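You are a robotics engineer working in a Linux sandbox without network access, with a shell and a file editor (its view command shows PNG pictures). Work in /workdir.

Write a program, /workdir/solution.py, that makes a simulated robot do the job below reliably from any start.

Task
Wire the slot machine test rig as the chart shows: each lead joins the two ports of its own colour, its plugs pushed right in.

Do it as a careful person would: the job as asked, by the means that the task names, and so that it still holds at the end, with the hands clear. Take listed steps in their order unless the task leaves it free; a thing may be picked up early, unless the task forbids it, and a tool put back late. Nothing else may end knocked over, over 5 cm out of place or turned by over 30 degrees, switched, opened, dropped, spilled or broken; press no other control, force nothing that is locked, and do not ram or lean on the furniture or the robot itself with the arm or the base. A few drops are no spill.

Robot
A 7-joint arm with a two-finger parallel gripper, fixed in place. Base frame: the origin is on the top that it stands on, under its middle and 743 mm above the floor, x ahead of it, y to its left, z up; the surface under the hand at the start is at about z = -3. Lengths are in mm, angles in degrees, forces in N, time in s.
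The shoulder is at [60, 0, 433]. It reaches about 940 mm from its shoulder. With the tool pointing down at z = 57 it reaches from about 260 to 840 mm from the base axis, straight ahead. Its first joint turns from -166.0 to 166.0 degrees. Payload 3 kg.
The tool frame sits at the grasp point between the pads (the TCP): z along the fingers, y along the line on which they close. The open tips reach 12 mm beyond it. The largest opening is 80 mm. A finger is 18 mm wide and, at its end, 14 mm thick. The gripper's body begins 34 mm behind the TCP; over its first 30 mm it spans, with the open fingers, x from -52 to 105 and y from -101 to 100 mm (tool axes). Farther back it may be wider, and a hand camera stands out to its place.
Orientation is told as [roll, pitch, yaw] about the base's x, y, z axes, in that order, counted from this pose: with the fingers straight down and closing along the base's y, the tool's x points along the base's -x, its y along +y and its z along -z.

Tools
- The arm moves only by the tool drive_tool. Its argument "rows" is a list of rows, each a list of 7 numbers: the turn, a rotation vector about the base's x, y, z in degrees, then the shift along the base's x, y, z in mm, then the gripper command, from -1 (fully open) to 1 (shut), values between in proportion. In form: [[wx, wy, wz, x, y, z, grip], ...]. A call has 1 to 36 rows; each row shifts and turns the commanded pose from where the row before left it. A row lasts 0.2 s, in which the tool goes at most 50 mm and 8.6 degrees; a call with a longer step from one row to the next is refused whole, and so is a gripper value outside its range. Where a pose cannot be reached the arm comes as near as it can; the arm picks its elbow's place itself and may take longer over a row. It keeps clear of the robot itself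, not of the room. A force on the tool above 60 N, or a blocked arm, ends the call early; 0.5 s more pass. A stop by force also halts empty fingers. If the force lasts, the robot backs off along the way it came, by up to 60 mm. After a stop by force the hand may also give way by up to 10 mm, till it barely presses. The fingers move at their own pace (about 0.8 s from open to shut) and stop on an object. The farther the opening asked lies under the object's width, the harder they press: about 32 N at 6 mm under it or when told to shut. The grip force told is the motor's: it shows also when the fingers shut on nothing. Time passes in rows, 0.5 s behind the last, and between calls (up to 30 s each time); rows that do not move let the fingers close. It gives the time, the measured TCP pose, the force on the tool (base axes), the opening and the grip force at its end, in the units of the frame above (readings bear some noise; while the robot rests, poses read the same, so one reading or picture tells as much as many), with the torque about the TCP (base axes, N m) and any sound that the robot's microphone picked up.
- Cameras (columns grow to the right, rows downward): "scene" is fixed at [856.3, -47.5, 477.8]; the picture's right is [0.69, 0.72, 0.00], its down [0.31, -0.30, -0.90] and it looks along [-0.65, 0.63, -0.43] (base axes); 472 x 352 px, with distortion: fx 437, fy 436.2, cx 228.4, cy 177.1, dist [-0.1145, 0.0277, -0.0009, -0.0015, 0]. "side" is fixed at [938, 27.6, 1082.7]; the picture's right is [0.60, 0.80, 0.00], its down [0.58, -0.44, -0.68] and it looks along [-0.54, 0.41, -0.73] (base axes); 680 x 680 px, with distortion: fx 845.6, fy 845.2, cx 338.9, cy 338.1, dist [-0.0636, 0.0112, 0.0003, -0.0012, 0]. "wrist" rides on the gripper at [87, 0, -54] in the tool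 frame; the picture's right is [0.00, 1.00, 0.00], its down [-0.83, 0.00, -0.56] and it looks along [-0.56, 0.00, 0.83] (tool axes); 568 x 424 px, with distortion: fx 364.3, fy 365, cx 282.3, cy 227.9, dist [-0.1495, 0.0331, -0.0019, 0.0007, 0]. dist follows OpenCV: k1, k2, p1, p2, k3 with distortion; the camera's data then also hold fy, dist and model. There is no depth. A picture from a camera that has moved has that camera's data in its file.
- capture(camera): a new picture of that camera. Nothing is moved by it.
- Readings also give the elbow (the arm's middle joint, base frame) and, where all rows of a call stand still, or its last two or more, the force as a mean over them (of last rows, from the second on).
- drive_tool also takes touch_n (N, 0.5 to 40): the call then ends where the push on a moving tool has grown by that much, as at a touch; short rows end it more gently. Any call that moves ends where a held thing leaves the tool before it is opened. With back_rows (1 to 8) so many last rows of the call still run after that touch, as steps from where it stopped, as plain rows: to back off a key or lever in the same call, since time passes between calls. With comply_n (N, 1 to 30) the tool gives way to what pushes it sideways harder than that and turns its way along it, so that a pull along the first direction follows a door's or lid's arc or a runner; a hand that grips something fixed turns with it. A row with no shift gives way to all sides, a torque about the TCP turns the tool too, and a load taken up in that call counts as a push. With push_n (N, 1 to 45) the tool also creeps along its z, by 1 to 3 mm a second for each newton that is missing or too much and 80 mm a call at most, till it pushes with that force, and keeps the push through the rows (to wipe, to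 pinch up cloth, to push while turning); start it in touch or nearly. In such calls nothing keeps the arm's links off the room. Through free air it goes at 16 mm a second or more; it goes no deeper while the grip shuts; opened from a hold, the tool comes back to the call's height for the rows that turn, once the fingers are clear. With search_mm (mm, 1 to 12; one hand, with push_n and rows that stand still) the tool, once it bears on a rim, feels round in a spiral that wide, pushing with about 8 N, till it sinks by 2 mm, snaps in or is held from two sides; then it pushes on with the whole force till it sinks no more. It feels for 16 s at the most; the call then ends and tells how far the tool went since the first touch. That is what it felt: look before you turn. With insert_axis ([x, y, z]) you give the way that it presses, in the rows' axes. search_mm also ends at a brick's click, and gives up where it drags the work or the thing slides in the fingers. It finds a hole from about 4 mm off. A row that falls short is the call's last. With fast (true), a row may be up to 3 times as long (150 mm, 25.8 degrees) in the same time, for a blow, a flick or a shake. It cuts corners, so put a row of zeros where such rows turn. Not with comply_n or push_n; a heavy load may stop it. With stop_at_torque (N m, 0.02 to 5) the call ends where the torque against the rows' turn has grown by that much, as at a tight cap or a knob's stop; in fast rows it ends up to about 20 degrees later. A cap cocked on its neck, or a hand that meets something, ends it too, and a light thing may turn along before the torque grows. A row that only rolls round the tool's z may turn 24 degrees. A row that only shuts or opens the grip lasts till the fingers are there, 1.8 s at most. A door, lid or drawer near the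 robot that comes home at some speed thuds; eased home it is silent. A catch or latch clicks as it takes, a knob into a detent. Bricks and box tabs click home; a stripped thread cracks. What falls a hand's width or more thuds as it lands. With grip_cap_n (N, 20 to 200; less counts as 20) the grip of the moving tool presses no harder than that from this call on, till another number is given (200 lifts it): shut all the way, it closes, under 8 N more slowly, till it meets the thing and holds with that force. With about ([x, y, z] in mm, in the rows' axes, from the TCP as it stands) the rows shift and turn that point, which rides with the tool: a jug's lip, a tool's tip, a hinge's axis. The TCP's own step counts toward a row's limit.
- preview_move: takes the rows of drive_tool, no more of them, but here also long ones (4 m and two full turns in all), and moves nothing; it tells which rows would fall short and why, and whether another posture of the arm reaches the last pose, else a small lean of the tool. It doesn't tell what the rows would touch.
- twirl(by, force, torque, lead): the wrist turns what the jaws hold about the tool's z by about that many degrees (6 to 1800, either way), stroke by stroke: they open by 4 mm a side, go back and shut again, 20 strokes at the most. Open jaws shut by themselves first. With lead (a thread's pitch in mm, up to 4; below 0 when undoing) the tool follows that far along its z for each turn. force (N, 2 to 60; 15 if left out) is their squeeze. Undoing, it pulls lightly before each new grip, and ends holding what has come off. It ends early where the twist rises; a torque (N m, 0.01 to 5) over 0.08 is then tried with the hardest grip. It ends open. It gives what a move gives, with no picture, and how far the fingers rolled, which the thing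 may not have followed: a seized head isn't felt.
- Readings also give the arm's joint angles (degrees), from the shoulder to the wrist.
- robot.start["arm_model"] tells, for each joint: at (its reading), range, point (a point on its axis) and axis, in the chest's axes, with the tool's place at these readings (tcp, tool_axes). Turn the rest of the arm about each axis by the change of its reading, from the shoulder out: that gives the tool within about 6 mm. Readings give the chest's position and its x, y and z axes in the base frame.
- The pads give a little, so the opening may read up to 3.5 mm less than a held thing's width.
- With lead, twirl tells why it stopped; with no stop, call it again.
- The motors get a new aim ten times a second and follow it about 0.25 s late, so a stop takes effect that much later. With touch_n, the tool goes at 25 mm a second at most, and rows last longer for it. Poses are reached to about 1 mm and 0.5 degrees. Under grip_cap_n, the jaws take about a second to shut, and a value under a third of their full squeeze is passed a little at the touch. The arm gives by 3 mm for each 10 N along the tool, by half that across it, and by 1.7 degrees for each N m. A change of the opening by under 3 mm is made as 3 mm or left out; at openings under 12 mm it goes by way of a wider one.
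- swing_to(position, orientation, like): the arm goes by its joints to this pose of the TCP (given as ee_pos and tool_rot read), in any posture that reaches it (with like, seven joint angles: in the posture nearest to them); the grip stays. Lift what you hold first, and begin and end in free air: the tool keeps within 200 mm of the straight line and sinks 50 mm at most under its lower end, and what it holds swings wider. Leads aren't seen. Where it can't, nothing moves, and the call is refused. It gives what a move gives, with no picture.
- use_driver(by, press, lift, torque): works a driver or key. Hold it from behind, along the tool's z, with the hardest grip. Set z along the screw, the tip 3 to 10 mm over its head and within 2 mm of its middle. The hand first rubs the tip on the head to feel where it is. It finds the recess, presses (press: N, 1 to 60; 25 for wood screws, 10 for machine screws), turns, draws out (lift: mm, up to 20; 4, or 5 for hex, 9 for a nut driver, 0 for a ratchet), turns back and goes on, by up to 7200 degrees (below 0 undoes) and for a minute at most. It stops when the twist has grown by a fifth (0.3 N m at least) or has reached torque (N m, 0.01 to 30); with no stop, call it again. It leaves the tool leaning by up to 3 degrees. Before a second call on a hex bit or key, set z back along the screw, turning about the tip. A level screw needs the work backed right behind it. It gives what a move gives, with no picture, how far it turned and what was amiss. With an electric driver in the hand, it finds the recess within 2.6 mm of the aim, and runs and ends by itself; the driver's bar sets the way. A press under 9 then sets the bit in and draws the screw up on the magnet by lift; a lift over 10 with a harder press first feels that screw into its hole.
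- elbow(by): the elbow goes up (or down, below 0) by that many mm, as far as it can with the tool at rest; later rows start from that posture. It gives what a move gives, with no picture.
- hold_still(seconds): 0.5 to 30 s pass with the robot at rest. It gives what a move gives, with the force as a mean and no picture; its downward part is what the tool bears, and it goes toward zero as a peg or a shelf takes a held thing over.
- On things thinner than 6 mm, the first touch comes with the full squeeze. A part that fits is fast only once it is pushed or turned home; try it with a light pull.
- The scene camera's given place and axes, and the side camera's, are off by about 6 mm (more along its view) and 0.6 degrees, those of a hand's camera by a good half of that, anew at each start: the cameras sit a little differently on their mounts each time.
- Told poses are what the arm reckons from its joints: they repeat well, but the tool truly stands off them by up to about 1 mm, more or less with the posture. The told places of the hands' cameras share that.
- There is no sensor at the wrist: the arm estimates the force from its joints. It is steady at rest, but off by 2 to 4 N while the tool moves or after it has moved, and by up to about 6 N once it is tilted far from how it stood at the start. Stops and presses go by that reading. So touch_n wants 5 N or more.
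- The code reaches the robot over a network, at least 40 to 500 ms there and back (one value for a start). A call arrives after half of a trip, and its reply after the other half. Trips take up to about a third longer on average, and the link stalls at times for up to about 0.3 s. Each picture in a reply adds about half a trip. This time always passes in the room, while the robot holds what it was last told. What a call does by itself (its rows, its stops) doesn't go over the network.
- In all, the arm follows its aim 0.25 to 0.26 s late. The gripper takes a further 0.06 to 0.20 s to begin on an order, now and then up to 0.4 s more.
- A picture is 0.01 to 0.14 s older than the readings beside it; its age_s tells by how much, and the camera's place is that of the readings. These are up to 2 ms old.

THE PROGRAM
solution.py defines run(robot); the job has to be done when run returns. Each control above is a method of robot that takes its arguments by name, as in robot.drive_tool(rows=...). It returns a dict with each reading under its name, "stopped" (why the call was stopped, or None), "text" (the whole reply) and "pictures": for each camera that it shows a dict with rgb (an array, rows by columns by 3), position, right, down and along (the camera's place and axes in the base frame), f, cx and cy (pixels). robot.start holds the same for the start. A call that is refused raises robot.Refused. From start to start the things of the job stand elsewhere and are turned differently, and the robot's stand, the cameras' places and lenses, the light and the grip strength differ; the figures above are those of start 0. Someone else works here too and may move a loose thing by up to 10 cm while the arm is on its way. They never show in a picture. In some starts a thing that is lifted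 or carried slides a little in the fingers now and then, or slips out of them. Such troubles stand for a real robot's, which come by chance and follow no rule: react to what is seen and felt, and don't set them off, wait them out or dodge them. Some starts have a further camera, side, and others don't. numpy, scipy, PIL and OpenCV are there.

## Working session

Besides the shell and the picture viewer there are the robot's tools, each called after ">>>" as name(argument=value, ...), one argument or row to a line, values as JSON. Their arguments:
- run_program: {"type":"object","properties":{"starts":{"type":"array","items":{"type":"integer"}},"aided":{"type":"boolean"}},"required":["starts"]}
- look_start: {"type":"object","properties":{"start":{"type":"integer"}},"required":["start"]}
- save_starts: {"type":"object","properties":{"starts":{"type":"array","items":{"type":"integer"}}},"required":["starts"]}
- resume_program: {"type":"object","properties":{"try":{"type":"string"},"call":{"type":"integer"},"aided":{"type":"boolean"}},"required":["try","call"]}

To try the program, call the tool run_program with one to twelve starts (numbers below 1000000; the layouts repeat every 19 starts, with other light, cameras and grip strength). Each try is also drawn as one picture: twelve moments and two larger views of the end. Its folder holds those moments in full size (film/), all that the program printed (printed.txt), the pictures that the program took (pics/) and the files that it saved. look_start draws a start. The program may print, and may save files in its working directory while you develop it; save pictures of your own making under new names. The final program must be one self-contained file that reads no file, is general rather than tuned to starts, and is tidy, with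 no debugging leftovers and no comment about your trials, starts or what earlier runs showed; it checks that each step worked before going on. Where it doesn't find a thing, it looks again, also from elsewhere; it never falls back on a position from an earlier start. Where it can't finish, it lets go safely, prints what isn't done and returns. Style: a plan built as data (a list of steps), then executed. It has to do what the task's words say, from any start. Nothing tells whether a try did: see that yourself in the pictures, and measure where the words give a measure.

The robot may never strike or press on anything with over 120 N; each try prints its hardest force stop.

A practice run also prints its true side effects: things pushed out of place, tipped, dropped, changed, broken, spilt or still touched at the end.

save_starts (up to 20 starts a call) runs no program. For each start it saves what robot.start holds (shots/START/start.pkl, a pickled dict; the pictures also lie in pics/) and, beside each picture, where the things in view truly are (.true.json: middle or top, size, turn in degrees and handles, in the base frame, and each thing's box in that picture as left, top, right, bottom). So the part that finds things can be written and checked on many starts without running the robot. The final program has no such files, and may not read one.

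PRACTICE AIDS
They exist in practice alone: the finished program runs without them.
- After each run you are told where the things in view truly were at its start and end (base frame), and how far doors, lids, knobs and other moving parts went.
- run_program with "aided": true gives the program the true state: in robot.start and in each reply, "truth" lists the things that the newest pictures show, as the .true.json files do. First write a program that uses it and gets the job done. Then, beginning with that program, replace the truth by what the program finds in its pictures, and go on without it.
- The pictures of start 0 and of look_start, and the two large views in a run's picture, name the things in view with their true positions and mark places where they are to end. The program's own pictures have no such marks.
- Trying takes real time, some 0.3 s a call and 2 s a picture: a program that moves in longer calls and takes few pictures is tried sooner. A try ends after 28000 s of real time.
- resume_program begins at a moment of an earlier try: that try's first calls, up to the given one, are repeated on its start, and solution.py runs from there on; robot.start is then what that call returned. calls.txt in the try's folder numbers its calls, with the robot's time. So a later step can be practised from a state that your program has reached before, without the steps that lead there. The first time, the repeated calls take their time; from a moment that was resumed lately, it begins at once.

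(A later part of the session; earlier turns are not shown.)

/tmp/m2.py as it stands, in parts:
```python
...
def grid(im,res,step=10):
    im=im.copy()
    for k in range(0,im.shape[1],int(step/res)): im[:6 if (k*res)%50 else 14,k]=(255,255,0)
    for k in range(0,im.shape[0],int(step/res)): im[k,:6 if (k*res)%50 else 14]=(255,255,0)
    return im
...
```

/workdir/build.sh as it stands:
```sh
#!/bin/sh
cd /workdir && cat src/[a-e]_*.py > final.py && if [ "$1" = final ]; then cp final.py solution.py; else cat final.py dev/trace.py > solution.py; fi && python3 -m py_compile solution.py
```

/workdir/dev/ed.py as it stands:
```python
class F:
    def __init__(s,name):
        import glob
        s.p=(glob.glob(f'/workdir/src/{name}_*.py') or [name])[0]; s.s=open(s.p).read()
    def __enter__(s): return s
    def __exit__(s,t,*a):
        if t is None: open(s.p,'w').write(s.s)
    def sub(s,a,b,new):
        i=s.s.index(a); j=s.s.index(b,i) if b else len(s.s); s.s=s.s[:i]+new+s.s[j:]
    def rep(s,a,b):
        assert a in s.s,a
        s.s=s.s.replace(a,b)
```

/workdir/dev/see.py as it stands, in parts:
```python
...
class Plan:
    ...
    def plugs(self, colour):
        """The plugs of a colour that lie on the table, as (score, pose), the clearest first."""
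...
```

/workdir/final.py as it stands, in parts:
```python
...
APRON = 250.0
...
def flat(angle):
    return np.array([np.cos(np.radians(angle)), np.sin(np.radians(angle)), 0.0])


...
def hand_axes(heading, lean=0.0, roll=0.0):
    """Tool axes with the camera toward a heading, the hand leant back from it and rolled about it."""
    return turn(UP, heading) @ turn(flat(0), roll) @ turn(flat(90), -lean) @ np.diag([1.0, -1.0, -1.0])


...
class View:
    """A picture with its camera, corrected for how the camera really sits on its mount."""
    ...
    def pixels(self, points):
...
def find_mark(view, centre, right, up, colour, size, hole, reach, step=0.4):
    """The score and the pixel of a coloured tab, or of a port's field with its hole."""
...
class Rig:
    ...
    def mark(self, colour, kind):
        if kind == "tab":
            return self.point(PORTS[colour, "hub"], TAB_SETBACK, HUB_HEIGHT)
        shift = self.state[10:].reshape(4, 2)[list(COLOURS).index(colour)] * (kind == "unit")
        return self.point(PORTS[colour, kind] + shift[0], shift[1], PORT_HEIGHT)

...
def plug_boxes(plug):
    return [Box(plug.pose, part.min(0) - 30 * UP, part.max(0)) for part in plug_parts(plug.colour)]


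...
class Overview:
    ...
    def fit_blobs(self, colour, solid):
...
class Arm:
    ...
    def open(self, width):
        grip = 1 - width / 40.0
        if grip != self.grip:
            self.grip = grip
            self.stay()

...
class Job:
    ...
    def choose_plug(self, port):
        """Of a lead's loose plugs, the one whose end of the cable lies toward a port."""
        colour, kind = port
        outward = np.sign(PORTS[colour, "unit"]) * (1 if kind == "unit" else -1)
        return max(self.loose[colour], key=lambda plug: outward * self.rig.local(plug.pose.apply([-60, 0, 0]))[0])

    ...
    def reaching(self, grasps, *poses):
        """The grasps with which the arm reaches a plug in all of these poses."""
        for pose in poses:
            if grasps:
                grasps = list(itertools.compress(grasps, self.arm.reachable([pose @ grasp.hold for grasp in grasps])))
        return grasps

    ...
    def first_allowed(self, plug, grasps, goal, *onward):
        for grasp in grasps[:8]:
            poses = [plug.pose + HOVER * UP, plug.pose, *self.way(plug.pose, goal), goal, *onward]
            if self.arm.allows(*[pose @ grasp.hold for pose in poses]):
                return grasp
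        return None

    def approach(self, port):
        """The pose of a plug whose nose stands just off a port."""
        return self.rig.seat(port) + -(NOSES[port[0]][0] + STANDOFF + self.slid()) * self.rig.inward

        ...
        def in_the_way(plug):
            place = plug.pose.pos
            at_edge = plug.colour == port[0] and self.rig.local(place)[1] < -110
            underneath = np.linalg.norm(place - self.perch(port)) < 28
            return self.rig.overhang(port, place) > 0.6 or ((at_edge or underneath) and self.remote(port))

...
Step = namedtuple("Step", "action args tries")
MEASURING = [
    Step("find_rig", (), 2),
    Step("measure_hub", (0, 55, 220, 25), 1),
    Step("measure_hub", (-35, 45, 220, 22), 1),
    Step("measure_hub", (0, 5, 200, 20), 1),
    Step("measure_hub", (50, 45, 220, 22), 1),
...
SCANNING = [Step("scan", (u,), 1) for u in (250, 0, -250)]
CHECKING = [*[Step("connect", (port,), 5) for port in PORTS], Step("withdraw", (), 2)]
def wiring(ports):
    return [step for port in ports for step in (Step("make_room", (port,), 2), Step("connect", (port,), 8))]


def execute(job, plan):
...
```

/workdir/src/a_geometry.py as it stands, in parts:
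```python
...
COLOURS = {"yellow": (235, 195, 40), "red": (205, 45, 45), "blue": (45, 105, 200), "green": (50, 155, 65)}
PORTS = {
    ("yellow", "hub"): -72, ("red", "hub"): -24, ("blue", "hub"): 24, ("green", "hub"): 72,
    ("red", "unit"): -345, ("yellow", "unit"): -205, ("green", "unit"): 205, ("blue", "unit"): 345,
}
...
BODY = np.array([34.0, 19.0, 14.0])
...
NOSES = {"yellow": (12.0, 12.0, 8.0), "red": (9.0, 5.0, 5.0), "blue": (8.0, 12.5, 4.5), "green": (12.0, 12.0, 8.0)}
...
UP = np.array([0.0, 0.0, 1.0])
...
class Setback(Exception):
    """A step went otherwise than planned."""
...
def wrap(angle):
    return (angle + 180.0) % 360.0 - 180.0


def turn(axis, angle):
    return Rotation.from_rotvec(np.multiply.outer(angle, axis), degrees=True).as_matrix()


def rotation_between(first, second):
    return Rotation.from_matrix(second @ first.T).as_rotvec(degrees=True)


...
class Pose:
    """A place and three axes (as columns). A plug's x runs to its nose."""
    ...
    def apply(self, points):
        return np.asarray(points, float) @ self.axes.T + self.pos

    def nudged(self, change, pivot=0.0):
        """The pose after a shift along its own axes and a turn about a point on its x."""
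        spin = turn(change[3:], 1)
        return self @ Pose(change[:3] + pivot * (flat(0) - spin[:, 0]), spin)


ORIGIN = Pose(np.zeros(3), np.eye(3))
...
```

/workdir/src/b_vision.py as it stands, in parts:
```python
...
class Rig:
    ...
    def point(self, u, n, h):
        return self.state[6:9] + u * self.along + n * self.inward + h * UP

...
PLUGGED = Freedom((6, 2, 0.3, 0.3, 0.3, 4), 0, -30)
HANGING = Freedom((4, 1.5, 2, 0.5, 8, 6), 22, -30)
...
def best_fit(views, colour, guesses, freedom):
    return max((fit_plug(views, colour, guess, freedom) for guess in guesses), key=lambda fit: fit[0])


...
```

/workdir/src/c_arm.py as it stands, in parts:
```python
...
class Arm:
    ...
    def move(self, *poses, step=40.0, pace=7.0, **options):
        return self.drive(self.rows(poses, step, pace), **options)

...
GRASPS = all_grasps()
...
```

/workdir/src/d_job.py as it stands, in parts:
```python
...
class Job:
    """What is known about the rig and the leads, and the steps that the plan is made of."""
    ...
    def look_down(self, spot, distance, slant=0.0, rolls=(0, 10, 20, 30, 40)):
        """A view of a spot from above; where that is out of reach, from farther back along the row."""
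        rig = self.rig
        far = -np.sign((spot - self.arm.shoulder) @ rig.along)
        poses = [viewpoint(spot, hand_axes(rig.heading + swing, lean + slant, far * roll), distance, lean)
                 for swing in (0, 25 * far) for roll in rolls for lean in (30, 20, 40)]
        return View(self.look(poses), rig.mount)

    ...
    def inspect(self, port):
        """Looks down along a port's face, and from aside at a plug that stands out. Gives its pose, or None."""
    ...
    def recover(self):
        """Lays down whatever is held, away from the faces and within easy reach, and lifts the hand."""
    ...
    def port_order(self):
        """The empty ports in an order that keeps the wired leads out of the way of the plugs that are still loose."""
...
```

```bash
cd /workdir && PYTHONPATH=dev python3 - <<'EOF'
from ed import F
with F('d') as f:
    f.sub('HOVER = 65.0','# The stages','''HOVER = 65.0      # the hand waits this far over a grasp
CARRY = 58.0      # a plug is carried this high over the table
STANDOFF = 6.0    # a nose is lined up this far off its port
SLACK = 1.1       # a plug that stands out farther is pushed again
BITE = 1.7        # a nose that is this deep in its port bears the plug

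''')
    f.sub('''        self.measured = set()''','''    # ---- getting about''','''        self.loose = {colour: [] for colour in COLOURS}    # the plugs on the table, as last seen
        self.measured = set()    # ports that have been sighted
        self.cleared = set()     # ports before which no plug is to be laid
        self.entered = set()     # ports that a plug has been left in
        self.filled = set()      # ports that have a plug now
        self.home = {}           # ports whose plug is right in, with its depth as seen
        self.checked = set()     # those of them that were seen after anything was last handled
        self.failed = []         # grasps that came to nothing, with the plug's colour
        self.attempts = dict.fromkeys(PORTS, 0)
        self.grasp, self.width = GRASPS[0], 0.0
        self.bite = BITE
        self.topples = 0

''')
    f.rep('''        arm.move(pose @ grasp.entry,''','''        self.checked.clear()
        arm.move(pose @ grasp.entry,''')
    f.rep('''                self.filled.add(port)
                return seen''','''                self.entered.add(port)
                self.filled.add(port)
                return seen''')
    f.rep('''        self.filled.discard(hub)
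''','''        self.entered.discard(hub)
        self.filled.discard(hub)
''')
    f.sub('''    def inspect(self, port):''','''    def recover(''','''    def inspect(self, port):
        """Looks down along a port's face, and from aside at a plug that stands out. Gives its pose, or None."""
        if port not in self.entered:
            return None
        colour, seat, front = port[0], self.rig.seat(port), BODY[0] / 2
        mouth, spot = seat + front * self.rig.inward, seat.pos + 7 * self.rig.inward
        guesses = [seat] + [seat.nudged(np.r_[-6, 0, 0, 0, 0, yaw], front) for yaw in (0, 14, -14)]
        least = np.clip(self.home.pop(port, -0.5), -0.5, 0.3) - SLACK
        for distance, slant in ((200, 0), (240, 5), (280, 0)):
            views = [self.look_down(spot, distance, slant)]
            score, pose = best_fit(views, colour, guesses, PLUGGED)
            x, y, _ = mouth.inverse.apply(pose.apply([front, 0, 0]))
            if score < 0.36 or abs(y) > 6 or not -4 < -x < NOSES[colour][0] + 3:
                continue
            if x > least and abs(wrap(pose.heading - seat.heading)) < 12:
                self.filled.add(port)
                self.home[port] = x
                return seat
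            views.append(self.look_down(spot, distance, slant, (38, 45, 52)))
            drooping = [pose.nudged(np.r_[0, 0, 0, 0, droop, 0], front - x) for droop in (0, -12)]
            score, pose = best_fit(views, colour, drooping, HANGING)
            x, y, z = pose.inverse.apply(mouth.pos)
            if score > 0.42 and np.hypot(y, z) < 5:
                self.filled.add(port)
                _, pitch, yaw = rotation_between(np.eye(3), (mouth.inverse @ pose).axes)
                return mouth.nudged(np.r_[0, 0, 0, 0, pitch, yaw]) @ (ORIGIN + [-x, 0, 0])
        self.filled.discard(port)
        return None

''')
    f.rep('''        """Sees to it that a port has its plug, right in."""
''','''        """Sees to it that a port has its plug, right in."""
        if port in self.checked:
            return
''')
    f.rep('''            raise Setback("the plug is not right in")
''','''            raise Setback("the plug is not right in")
        self.checked.add(port)
''')
    f.rep('''            spot = Pose(rig.point(u, max(-110 - 7 * k, -200), BODY[2] / 2), turn(UP, heading))
''','''            place = rig.point(u, max(-110 - 7 * k, -200), BODY[2] / 2)
            for anchor in self.anchors(colour):
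                leash = (np.linalg.norm(piece.pose.pos - anchor) + 15) / np.linalg.norm(place - anchor)
                place[:2] = (anchor + min(leash, 1) * (place - anchor))[:2]
            spot = Pose(place, turn(UP, heading))
''')
    f.rep('''        anchors = [rig.seat(other).pos for other in self.filled if other[0] == plug.colour]
''','''        anchors = self.anchors(plug.colour)
''')
    f.rep('''    def free_ends(self, colour):
        return 2 - sum(port[0] == colour for port in self.filled)
''','''    def anchors(self, colour):
        """The places where a lead is plugged in."""
        return [self.rig.seat(port).pos for port in self.filled if port[0] == colour]

    def free_ends(self, colour):
        return 2 - len(self.anchors(colour))
''')
with F('e') as f:
    f.sub('CHECKING =','def wiring','''CHECKING = [Step("connect", (port,), 3) for port in PORTS] * 3 + [Step("withdraw", (), 2)]


''')
    f.sub('def execute(','','''def execute(job, plan):
    """Runs steps; after a setback the hand is freed and the step tried again. Gives why steps were given up."""
    setbacks, reasons = (Setback, job.robot.Refused, np.linalg.LinAlgError, cv2.error), {}
    for step in plan:
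        for _ in range(step.tries):
            try:
                getattr(job, step.action)(*step.args)
                reasons.pop(step.args, None)
                break
            except setbacks as setback:
                reasons[step.args] = str(setback)
            with contextlib.suppress(*setbacks):
                job.recover()
        if job.rig is None:
            break
    return reasons


def run(robot):
    """Ports at the end of the arm's reach come first, while the hub is empty. The last stage mends what is amiss."""
    job = Job(robot)
    execute(job, MEASURING)
    if job.rig is None:
        print("Not done: no lead is wired, since the rig was not found.")
        return
    remote = list(filter(job.remote, PORTS))
    execute(job, SCANNING + (wiring(remote) + SCANNING if remote else []))
    reasons = execute(job, wiring(job.port_order()) + CHECKING)
    for colour, kind in PORTS:
        if (colour, kind) not in job.home:
            print(f"Not done: the {colour} plug at the {kind};", reasons.get(((colour, kind),), "it came out again"))
    if len(job.home) == len(PORTS):
        print("All eight plugs are in.")
''')
with F('a') as f:
    f.rep("import functools","import contextlib\nimport functools")
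EOF
./build.sh; awk 'length>120 {print FILENAME":"FNR": "$0}' src/*.py
```

```text
src/a_geometry.py:22: DEVICES = {"red": (96, 100, 48), "yellow": (86, 100, 56), "hub": (198, 100, 52), "green": (90, 104, 60), "blue": (110, 60, 50)}
src/b_vision.py:109:         front = origin + step * ((col + (cols - 1) / 2 - middle) * flat(angle) + (row - 0.5 - middle) * flat(angle + 90))
src/b_vision.py:178:         score, pixel = find_mark(View(picture, self.mount), self.mark(colour, kind), self.along, *shape, np.array(reach))
src/b_vision.py:187:         errors = [views[id(picture)].pixels(self.mark(colour, kind)) - pixel for picture, colour, kind, pixel in self.sightings]
src/b_vision.py:316:     guesses = [pose.nudged(np.r_[0, 0, lift, 0, pitch, 0], RAISED.pivot) for lift, pitch in ((0, 8), (14, 0), (14, -20))]
src/b_vision.py:351:             self.plugs[colour] = self.fit_blobs(colour, cv2.morphologyEx(rise, cv2.MORPH_OPEN, disc) * (inward > -APRON))
src/b_vision.py:361:             blob = self.grid[(np.linalg.norm(self.grid - self.grid[row, col], axis=-1) < 24) & (solid > solid[row, col] / 2)]
src/c_arm.py:61:         return spin @ self.model["tcp"] + shift, spin @ self.model["tool_axes"].T, np.stack(points, 1), np.stack(axes, 1)
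src/d_job.py:99:         picture = self.look([viewpoint(self.rig.point(0, 20, 50), hand_axes(heading, lean), 300, 25) for lean in (40, 30, 20)])
src/d_job.py:204:         neighbours = [box for plugs in self.loose.values() for other in plugs if other is not plug for box in plug_boxes(other)]
src/d_job.py:262:         leashes = [max(np.linalg.norm(place - anchor) for place in (plug.pose.pos, rig.seat(port).pos)) + 10 for anchor in anchors]
src/d_job.py:286:             fitting = [grasp for grasp in self.reaching(list(grasps)[:150], spot) if clearance(spot @ grasp.hold, fixtures) > 6]
src/d_job.py:550:         return self.first_allowed(plug, [grasp for grasp in grasps if grasp in usable], self.approach(port), self.rig.seat(port))
src/d_job.py:622:             if other != port and other not in self.filled and self.loose[other[0]] and in_the_way(self.choose_plug(other)):
```

```bash
cd /workdir && PYTHONPATH=dev python3 - <<'EOF'
from ed import F
with F('a') as f:
    f.rep('''DEVICES = {"red": (96, 100, 48), "yellow": (86, 100, 56), "hub": (198, 100, 52), "green": (90, 104, 60), "blue": (110, 60, 50)}''',
'''DEVICES = {
    "red": (96, 100, 48), "yellow": (86, 100, 56), "hub": (198, 100, 52), "green": (90, 104, 60), "blue": (110, 60, 50),
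}''')
with F('b') as f:
    f.rep('''        front = origin + step * ((col + (cols - 1) / 2 - middle) * flat(angle) + (row - 0.5 - middle) * flat(angle + 90))
''','''        front = origin + step * turn(UP, angle) @ [col + (cols - 1) / 2 - middle, row - 0.5 - middle, 0]
''')
    f.rep('''        score, pixel = find_mark(View(picture, self.mount), self.mark(colour, kind), self.along, *shape, np.array(reach))''',
'''        score, pixel = find_mark(View(picture, self.mount), self.mark(colour, kind), self.along, *shape, reach)''')
    f.rep('''pixels(self.mark(colour, kind)) - pixel for picture,''','''pixels(self.mark(colour, kind)) - pixel
                  for picture,''')
    f.rep('''RAISED.pivot) for lift, pitch''','''RAISED.pivot)
               for lift, pitch''')
    f.rep('''            self.plugs[colour] = self.fit_blobs(colour, cv2.morphologyEx(rise, cv2.MORPH_OPEN, disc) * (inward > -APRON))''',
'''            solid = cv2.morphologyEx(rise, cv2.MORPH_OPEN, disc) * (inward > -APRON)
            self.plugs[colour] = self.fit_blobs(colour, solid)''')
    f.rep('''            blob = self.grid[(np.linalg.norm(self.grid - self.grid[row, col], axis=-1) < 24) & (solid > solid[row, col] / 2)]''',
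'''            near = np.linalg.norm(self.grid - self.grid[row, col], axis=-1) < 24
            blob = self.grid[near & (solid > solid[row, col] / 2)]''')
with F('c') as f:
    f.rep('''        return spin @ self.model["tcp"] + shift, spin @ self.model["tool_axes"].T, np.stack(points, 1), np.stack(axes, 1)''',
'''        tcp, tool = spin @ self.model["tcp"] + shift, spin @ self.model["tool_axes"].T
        return tcp, tool, np.stack(points, 1), np.stack(axes, 1)''')
with F('d') as f:
    f.rep('''hand_axes(heading, lean), 300, 25) for lean''','''hand_axes(heading, lean), 300, 25)
                             for lean''')
    f.rep('''[box for plugs in self.loose.values() for other in plugs if other is not plug for box in plug_boxes(other)]''','''[box for other in self.all_but(plug) for box in plug_boxes(other)]''')
    f.rep('''[other.pose.pos for plugs in self.loose.values() for other in plugs if other is not plug]''','''[other.pose.pos for other in self.all_but(plug)]''')
    f.rep('''    def anchors(self, colour):''','''    def all_but(self, plug):
        return [other for plugs in self.loose.values() for other in plugs if other is not plug]

    def anchors(self, colour):''')
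    f.rep('''[max(np.linalg.norm(place - anchor) for place in (plug.pose.pos, rig.seat(port).pos)) + 10 for anchor in anchors]''',
          '''[np.linalg.norm([plug.pose.pos, rig.seat(port).pos] - end, axis=1).max() + 10 for end in anchors]''')
    f.rep('''self.reaching(list(grasps)[:150], spot) if clearance''','''self.reaching(list(grasps)[:150], spot)
                       if clearance''')
    f.rep('''        return self.first_allowed(plug, [grasp for grasp in grasps if grasp in usable], self.approach(port), self.rig.seat(port))''',
'''        fitting = [grasp for grasp in grasps if grasp in usable]
        return self.first_allowed(plug, fitting, self.approach(port), self.rig.seat(port))''')
    f.rep('''            if other != port and other not in self.filled and self.loose[other[0]] and in_the_way(self.choose_plug(other)):''',
'''            waiting = other != port and other not in self.filled and self.loose[other[0]]
            if waiting and in_the_way(self.choose_plug(other)):''')
    f.sub('''            if x > least and abs(''','''            views.append(self.look_down''','''            if x > -3 and abs(wrap(pose.heading - seat.heading)) < 12:
                self.filled.add(port)
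                if x > least:
                    self.home[port] = x
                return seat + min(x, 0) * self.rig.inward
''')
EOF
./build.sh; awk 'length>120 {print FILENAME":"FNR": "$0}' src/*.py; python3 -m pyflakes final.py 2>&1 | head; python3 - <<'EOF'
import re,collections
s=open('/workdir/final.py').read()
names=set(re.findall(r'def (\w+)',s))|set(re.findall(r'^([A-Z_]+) =',s,re.M))|set(re.findall(r'(\w+) = property',s))
print([n for n in names if len(re.findall(r'\b'+n+r'\b',s))<2])
EOF
```

```text
python3.13: No module named pyflakes
['__add__', '__matmul__']
```

>>> run_program(
  starts=[7603,7605,7607,7608,7610,7611,7614,7616],
)

```text
start 7603: the program ran to its end; ended at 606 s after 441 calls; force stops 0; side effects: none; picture: runs/039_start7603/film.png
truly, at the start (base frame, mm): red lead middle [225.0, -478.0, -1.0]; red plug middle [337.0, -381.0, 4.0], turned 18.0 degrees; red plug middle [77.0, -370.0, 4.0], turned 16.0 degrees; yellow lead middle [233.0, -439.0, 0.0]; yellow plug middle [292.0, -369.0, 4.0], turned 1.0 degrees; yellow plug middle [157.0, -375.0, 4.0], turned 19.0 degrees; green lead middle [515.0, -475.0, 0.0]; green plug middle [448.0, -410.0, 4.0], turned 8.0 degrees; green plug middle [583.0, -404.0, 4.0], turned -11.0 degrees; blue lead middle [508.0, -507.0, 0.0]; blue plug middle [386.0, -377.0, 4.0], turned -13.0 degrees; blue plug middle [652.0, -446.0, 4.0], turned 5.0 degrees
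truly, at the end (base frame, mm): red lead middle [191.0, -371.0, 9.0]; red plug middle [368.0, -321.0, 27.0], turned -12.0 degrees; red plug middle [54.0, -255.0, 27.0], turned -12.0 degrees; yellow lead middle [243.0, -361.0, 22.0]; yellow plug middle [322.0, -310.0, 27.0], turned -12.0 degrees; yellow plug middle [192.0, -283.0, 27.0], turned -12.0 degrees; green lead middle [515.0, -418.0, 21.0]; green plug middle [463.0, -340.0, 27.0], turned -10.0 degrees; green plug middle [593.0, -367.0, 27.0], turned -12.0 degrees; blue lead middle [557.0, -449.0, 9.0]; blue plug middle [415.0, -332.0, 27.0], turned -12.0 degrees; blue plug middle [729.0, -398.0, 27.0], turned -12.0 degrees; wiring chart middle [588.0, -37.0, 130.0], turned -2.0 degrees
All eight plugs are in.

start 7605: the program ran to its end; ended at 603 s after 425 calls; force stops 0; side effects: none; picture: runs/039_start7605/film.png
truly, at the start (base frame, mm): red lead middle [360.0, -404.0, -5.0]; red plug middle [476.0, -305.0, 2.0], turned 22.0 degrees; red plug middle [203.0, -309.0, 2.0], turned 14.0 degrees; yellow lead middle [322.0, -334.0, -3.0]; yellow plug middle [404.0, -298.0, 2.0], turned -31.0 degrees; yellow plug middle [279.0, -242.0, 2.0], turned 11.0 degrees; green lead middle [647.0, -322.0, -3.0]; green plug middle [569.0, -272.0, 2.0], turned 19.0 degrees; green plug middle [694.0, -239.0, 2.0], turned 6.0 degrees; blue lead middle [654.0, -377.0, -3.0]; blue plug middle [493.0, -271.0, 2.0], turned -5.0 degrees; blue plug middle [825.0, -299.0, 2.0], turned -29.0 degrees
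truly, at the end (base frame, mm): red lead middle [314.0, -299.0, 6.0]; red plug middle [473.0, -209.0, 24.0], turned 2.0 degrees; red plug middle [153.0, -219.0, 24.0], turned 2.0 degrees; yellow lead middle [361.0, -277.0, 17.0]; yellow plug middle [425.0, -209.0, 24.0], turned 2.0 degrees; yellow plug middle [293.0, -213.0, 24.0], turned 2.0 degrees; green lead middle [638.0, -267.0, 19.0]; green plug middle [570.0, -204.0, 24.0], turned 2.0 degrees; green plug middle [702.0, -199.0, 24.0], turned 2.0 degrees; blue lead middle [700.0, -288.0, 7.0]; blue plug middle [521.0, -207.0, 24.0], turned 2.0 degrees; blue plug middle [842.0, -197.0, 24.0], turned 2.0 degrees
truly, parts that move: white pizza box inner wall turns from 90 (shut) to 0 (open) degrees: 0 at the start, 0 to 0 on the way, 0 at the end
All eight plugs are in.

start 7607: the program ran to its end; ended at 479 s after 391 calls; force stops 0; side effects: none; picture: runs/039_start7607/film.png
truly, at the start (base frame, mm): red lead middle [281.0, -389.0, 0.0]; red plug middle [388.0, -282.0, 5.0], turned 30.0 degrees; red plug middle [88.0, -330.0, 5.0], turned 36.0 degrees; yellow lead middle [247.0, -366.0, 0.0]; yellow plug middle [304.0, -293.0, 5.0], turned -5.0 degrees; yellow plug middle [194.0, -300.0, 5.0], turned -4.0 degrees; green lead middle [616.0, -255.0, 0.0]; green plug middle [537.0, -243.0, 5.0], turned 33.0 degrees; green plug middle [592.0, -176.0, 5.0], turned 64.0 degrees; blue lead middle [609.0, -303.0, 0.0]; blue plug middle [484.0, -221.0, 5.0], turned -12.0 degrees; blue plug middle [747.0, -180.0, 5.0], turned -20.0 degrees
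truly, at the end (base frame, mm): red lead middle [241.0, -303.0, 10.0]; red plug middle [391.0, -199.0, 28.0], turned 7.0 degrees; red plug middle [73.0, -237.0, 28.0], turned 7.0 degrees; yellow lead middle [286.0, -276.0, 21.0]; yellow plug middle [344.0, -203.0, 28.0], turned 7.0 degrees; yellow plug middle [212.0, -219.0, 28.0], turned 7.0 degrees; green lead middle [561.0, -243.0, 23.0]; green plug middle [487.0, -186.0, 27.0], turned 7.0 degrees; green plug middle [619.0, -170.0, 28.0], turned 7.0 degrees; blue lead middle [612.0, -257.0, 9.0]; blue plug middle [439.0, -193.0, 27.0], turned 7.0 degrees; blue plug middle [758.0, -155.0, 28.0], turned 7.0 degrees; wiring chart middle [460.0, 128.0, 130.0], turned 13.0 degrees
truly, parts that move: white pizza box inner wall turns from 90 (shut) to 0 (open) degrees: 0 at the start, 0 to 0 on the way, 0 at the end
All eight plugs are in.

start 7608: the program ran to its end; ended at 542 s after 381 calls; force stops 0; side effects: none; picture: runs/039_start7608/film.png
truly, at the start (base frame, mm): red lead middle [201.0, -455.0, -3.0]; red plug middle [356.0, -398.0, 3.0], turned -4.0 degrees; red plug middle [60.0, -324.0, 3.0], turned 27.0 degrees; yellow lead middle [255.0, -468.0, -1.0]; yellow plug middle [313.0, -390.0, 3.0], turned -15.0 degrees; yellow plug middle [195.0, -405.0, 3.0], turned 10.0 degrees; green lead middle [497.0, -414.0, -1.0]; green plug middle [478.0, -322.0, 3.0], turned -25.0 degrees; green plug middle [587.0, -389.0, 3.0], turned -38.0 degrees; blue lead middle [509.0, -505.0, -3.0]; blue plug middle [380.0, -365.0, 3.0], turned 2.0 degrees; blue plug middle [662.0, -455.0, 3.0], turned -7.0 degrees; salami baguette middle [-192.0, -276.0, 19.0], turned -3.0 degrees
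truly, at the end (base frame, mm): red lead middle [206.0, -349.0, 7.0]; red plug middle [383.0, -294.0, 26.0], turned -8.0 degrees; red plug middle [65.0, -248.0, 26.0], turned -8.0 degrees; yellow lead middle [260.0, -341.0, 20.0]; yellow plug middle [335.0, -285.0, 26.0], turned -8.0 degrees; yellow plug middle [204.0, -266.0, 26.0], turned -8.0 degrees; green lead middle [535.0, -381.0, 20.0]; green plug middle [478.0, -306.0, 26.0], turned -8.0 degrees; green plug middle [609.0, -325.0, 26.0], turned -8.0 degrees; blue lead middle [579.0, -408.0, 7.0]; blue plug middle [430.0, -301.0, 26.0], turned -8.0 degrees; blue plug middle [748.0, -347.0, 26.0], turned -9.0 degrees; wiring chart middle [470.0, -49.0, 129.0], turned -6.0 degrees
truly, parts that move: white pizza box inner wall turns from 90 (shut) to 0 (open) degrees: 0 at the start, 0 to 0 on the way, 0 at the end
All eight plugs are in.

start 7610: the program ran to its end; ended at 678 s after 451 calls; force stops 0; side effects: none; picture: runs/039_start7610/film.png
truly, at the start (base frame, mm): red lead middle [294.0, -396.0, -5.0]; red plug middle [424.0, -296.0, 2.0], turned 15.0 degrees; red plug middle [117.0, -318.0, 2.0], turned 22.0 degrees; yellow lead middle [302.0, -297.0, -2.0]; yellow plug middle [388.0, -268.0, 2.0], turned -27.0 degrees; yellow plug middle [291.0, -213.0, 2.0], turned -42.0 degrees; green lead middle [693.0, -271.0, -2.0]; green plug middle [625.0, -207.0, 2.0], turned 18.0 degrees; green plug middle [728.0, -197.0, 2.0], turned 15.0 degrees; blue lead middle [664.0, -278.0, -2.0]; blue plug middle [527.0, -196.0, 2.0], turned -13.0 degrees; blue plug middle [819.0, -168.0, 2.0], turned -11.0 degrees; salami baguette middle [-83.0, -324.0, 18.0], turned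 15.0 degrees
truly, at the end (base frame, mm): red lead middle [324.0, -271.0, 7.0]; red plug middle [468.0, -159.0, 25.0], turned 10.0 degrees; red plug middle [152.0, -216.0, 25.0], turned 10.0 degrees; yellow lead middle [368.0, -242.0, 20.0]; yellow plug middle [421.0, -166.0, 25.0], turned 10.0 degrees; yellow plug middle [290.0, -189.0, 26.0], turned 10.0 degrees; green lead middle [639.0, -193.0, 20.0]; green plug middle [562.0, -140.0, 25.0], turned 10.0 degrees; green plug middle [693.0, -117.0, 25.0], turned 10.0 degrees; blue lead middle [692.0, -207.0, 7.0]; blue plug middle [515.0, -151.0, 25.0], turned 10.0 degrees; blue plug middle [831.0, -94.0, 25.0], turned 10.0 degrees; wiring chart middle [519.0, 129.0, 128.0], turned 8.0 degrees
truly, parts that move: white pizza box inner wall turns from 90 (shut) to 0 (open) degrees: 0 at the start, 0 to 0 on the way, 0 at the end
All eight plugs are in.

start 7611: the program ran to its end; ended at 448 s after 358 calls; force stops 0; side effects: none; picture: runs/039_start7611/film.png
truly, at the start (base frame, mm): red lead middle [321.0, -408.0, -5.0]; red plug middle [447.0, -276.0, 0.0], turned 12.0 degrees; red plug middle [141.0, -361.0, 0.0], turned 25.0 degrees; yellow lead middle [309.0, -374.0, -4.0]; yellow plug middle [371.0, -331.0, 0.0], turned -14.0 degrees; yellow plug middle [265.0, -285.0, 0.0], turned 27.0 degrees; green lead middle [612.0, -324.0, -4.0]; green plug middle [575.0, -239.0, 0.0], turned -15.0 degrees; green plug middle [697.0, -281.0, 0.0], turned -28.0 degrees; blue lead middle [690.0, -380.0, -6.0]; blue plug middle [508.0, -336.0, 0.0], turned 48.0 degrees; blue plug middle [773.0, -243.0, 0.0], turned 27.0 degrees
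truly, at the end (base frame, mm): red lead middle [280.0, -306.0, 5.0]; red plug middle [435.0, -210.0, 23.0], turned 4.0 degrees; red plug middle [115.0, -232.0, 23.0], turned 4.0 degrees; yellow lead middle [327.0, -282.0, 14.0]; yellow plug middle [388.0, -212.0, 23.0], turned 4.0 degrees; yellow plug middle [255.0, -221.0, 23.0], turned 4.0 degrees; green lead middle [603.0, -263.0, 18.0]; green plug middle [531.0, -202.0, 23.0], turned 4.0 degrees; green plug middle [664.0, -192.0, 23.0], turned 4.0 degrees; blue lead middle [647.0, -280.0, 5.0]; blue plug middle [484.0, -207.0, 23.0], turned 4.0 degrees; blue plug middle [804.0, -185.0, 23.0], turned 4.0 degrees; wiring chart middle [514.0, 110.0, 125.0], turned 9.0 degrees
truly, parts that move: white pizza box inner wall turns from 90 (shut) to 0 (open) degrees: 0 at the start, 0 to 0 on the way, 0 at the end
All eight plugs are in.

start 7614: the program ran to its end; ended at 572 s after 400 calls; force stops 0; side effects: none; picture: runs/039_start7614/film.png
truly, at the start (base frame, mm): red lead middle [461.0, 210.0, -6.0]; red plug middle [389.0, 376.0, 3.0], turned 79.0 degrees; red plug middle [348.0, 63.0, 3.0], turned 92.0 degrees; yellow lead middle [380.0, 270.0, -2.0]; yellow plug middle [323.0, 301.0, 3.0], turned 131.0 degrees; yellow plug middle [317.0, 240.0, 3.0], turned 53.0 degrees; green lead middle [432.0, 629.0, -2.0]; green plug middle [406.0, 534.0, 3.0], turned 139.0 degrees; green plug middle [346.0, 645.0, 3.0], turned 120.0 degrees; blue lead middle [440.0, 527.0, -1.0]; blue plug middle [316.0, 415.0, 3.0], turned 39.0 degrees; blue plug middle [397.0, 723.0, 3.0], turned 35.0 degrees; wiring chart middle [16.0, 554.0, 128.0], turned 85.0 degrees
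truly, at the end (base frame, mm): red lead middle [344.0, 228.0, 7.0]; red plug middle [272.0, 396.0, 25.0], turned 85.0 degrees; red plug middle [245.0, 77.0, 25.0], turned 86.0 degrees; yellow lead middle [326.0, 276.0, 18.0]; yellow plug middle [266.0, 349.0, 26.0], turned 86.0 degrees; yellow plug middle [255.0, 216.0, 26.0], turned 85.0 degrees; green lead middle [349.0, 553.0, 16.0]; green plug middle [278.0, 492.0, 25.0], turned 85.0 degrees; green plug middle [289.0, 624.0, 25.0], turned 85.0 degrees; blue lead middle [377.0, 613.0, 9.0]; blue plug middle [276.0, 444.0, 25.0], turned 85.0 degrees; blue plug middle [303.0, 763.0, 25.0], turned 84.0 degrees; wiring chart middle [16.0, 554.0, 128.0], turned 85.0 degrees
truly, parts that move: white pizza box inner wall turns from 90 (shut) to 0 (open) degrees: 0 at the start, 0 to 0 on the way, 0 at the end
All eight plugs are in.

start 7616: the program ran to its end; ended at 475 s after 393 calls; force stops 0; side effects: none; picture: runs/039_start7616/film.png
truly, at the start (base frame, mm): red lead middle [215.0, -481.0, -18.0]; red plug middle [409.0, -433.0, 1.0], turned -36.0 degrees; red plug middle [87.0, -372.0, 1.0], turned -20.0 degrees; yellow lead middle [253.0, -405.0, -3.0]; yellow plug middle [340.0, -397.0, 1.0], turned -49.0 degrees; yellow plug middle [274.0, -324.0, 1.0], turned -53.0 degrees; green lead middle [564.0, -422.0, -3.0]; green plug middle [511.0, -346.0, 1.0], turned -4.0 degrees; green plug middle [639.0, -363.0, 1.0], turned -17.0 degrees; blue lead middle [561.0, -377.0, 0.0]; blue plug middle [400.0, -291.0, 1.0], turned 5.0 degrees; blue plug middle [720.0, -291.0, 1.0], turned 5.0 degrees; wiring chart middle [468.0, 50.0, 127.0], turned -13.0 degrees
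truly, at the end (base frame, mm): red lead middle [263.0, -344.0, 6.0]; red plug middle [424.0, -263.0, 24.0], turned -2.0 degrees; red plug middle [103.0, -252.0, 24.0], turned -2.0 degrees; yellow lead middle [307.0, -323.0, 18.0]; yellow plug middle [376.0, -260.0, 24.0], turned -2.0 degrees; yellow plug middle [243.0, -255.0, 24.0], turned -2.0 degrees; green lead middle [584.0, -333.0, 15.0]; green plug middle [520.0, -265.0, 24.0], turned -2.0 degrees; green plug middle [653.0, -270.0, 24.0], turned -2.0 degrees; blue lead middle [628.0, -327.0, 13.0]; blue plug middle [472.0, -265.0, 24.0], turned -2.0 degrees; blue plug middle [792.0, -277.0, 24.0], turned -3.0 degrees
truly, parts that move: white pizza box inner wall turns from 90 (shut) to 0 (open) degrees: 0 at the start, 0 to 0 on the way, 0 at the end
All eight plugs are in.
```

```bash
cd /workdir && cat > dev/odd.py <<'EOF'
import sys,re,glob
# only the anomalies of each run
for run in [p for a in sys.argv[1:] for p in sorted(glob.glob(f'/workdir/runs/{a}*'))]:
    s=open(run+'/say.txt').read(); out=[]; step=''
    for l in s.split('\n'):
        if l.startswith(('connect','make_room')): step=l[0]+''.join(w[0] for w in re.findall(r'\w+',l)[1:])
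        t=l.strip()
        if t.startswith('!!'): out.append(step+':'+t[3:].split(' w ')[0])
        elif t.startswith(('tug','topple')): out.append(step+':'+t.split()[0])
        elif 'thud' in t or 'limit' in t or 'blocked' in t: out.append(step+':'+t[:110])
        elif t.startswith('ease') and t.endswith('False'): out.append(step+':rim')
        elif "'pop'" in t: out.append(step+':pop')
        elif l.startswith('  inspect') and ' out' in l: out.append(step+':out'+re.search(r'p\((\S+)',l)[1])
        elif 'Traceback' in t: out.append('CRASH')
    print(run[14:],'L%d'%(int(run.split('start')[1])%19),'lays',s.count(' lay '),'minscore',min([float(x) for x in re.findall(r'inspect #\d+ (\S+)',s)]+[1]),' | '.join(out))
EOF
python3 dev/odd.py 039
```

```text
039_start7603 L3 lays 2 minscore 0.65 
039_start7605 L5 lays 1 minscore 0.7 
039_start7607 L7 lays 2 minscore 0.61 
039_start7608 L8 lays 0 minscore 0.55 
039_start7610 L10 lays 4 minscore 0.7 cbu:lay #56 the plug caught on something or slipped out
039_start7611 L11 lays 1 minscore 0.64 
039_start7614 L14 lays 0 minscore 0.7 
039_start7616 L16 lays 1 minscore 0.65 
```

View /workdir/runs/039_start7616/film.png

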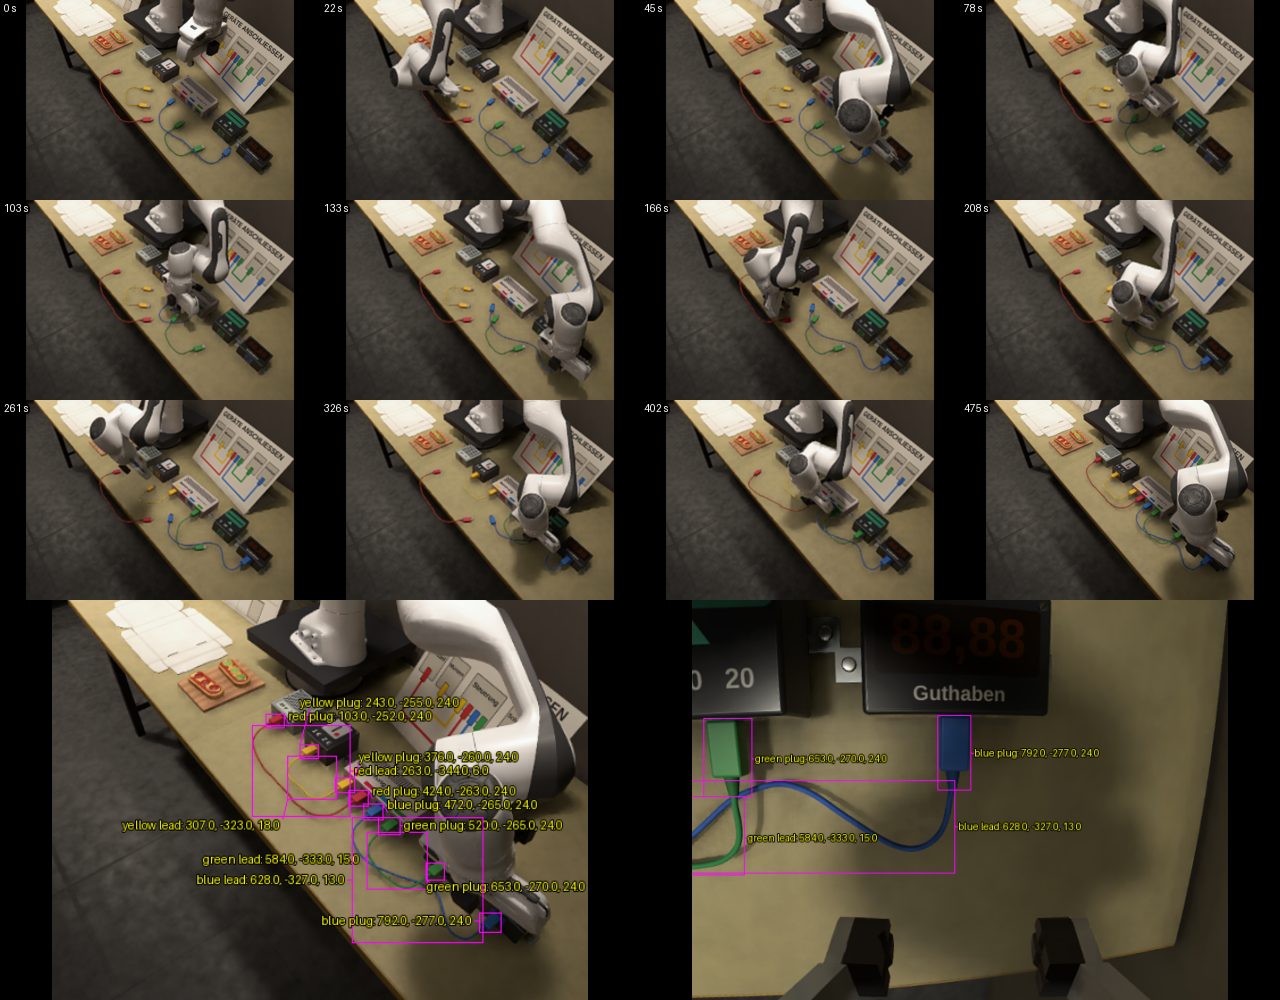

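```bash
cd /workdir && grep -B6 -A8 '!! lay' runs/039_start7610/say.txt | cut -c1-170
```

```text
      overlook #42 blueP(320.3 -88.1 7.0 h-21) greenP(224.3 -102.8 7.0 h6)
    = plan_shift [G(6, -3, 0, -4, 0, 0) P(170.3 -65.0 7.0 h0)]
    pick blueP(320.3 -88.1 7.0 h-21) G(6, -3, 0, -4, 0, 0)
    ref x-0.4 s1.00
    lay p(-4.4 0.6 8.0) P(170.3 -65.0 7.0 h0) 70
      #56 t79 [317.4 -92.   59.8] F [ 2. -0. -2.] w 0.0 {'touch_n': 14} in row 10: the held thing left the tool; the commanded pose is now  
      !! lay #56 the plug caught on something or slipped out w 0.0 s1.00
recover
connect [blue unit]
      overlook #63 blueP(314.1 -85.2 7.0 h-15) blueP(27.7 -63.7 7.0 h-23) greenP(225.7 -102.8 7.0 h5) greenP(121.3 -93.9 7.0 h10)
      overlook #66 blueP(313.3 -85.4 7.0 h-14) greenP(224.1 -103.0 7.0 h6) greenP(121.9 -93.5 7.0 h9)
    pick blueP(313.3 -85.4 7.0 h-14) G(0, 0, 0, -4, 0, 0)
    ref x-0.8 s0.75
      hold #80 [0.  0.6 0. ] w 18.6 s0.86
      ease 5:7.5 7:7.0 9:5.9 = True
```

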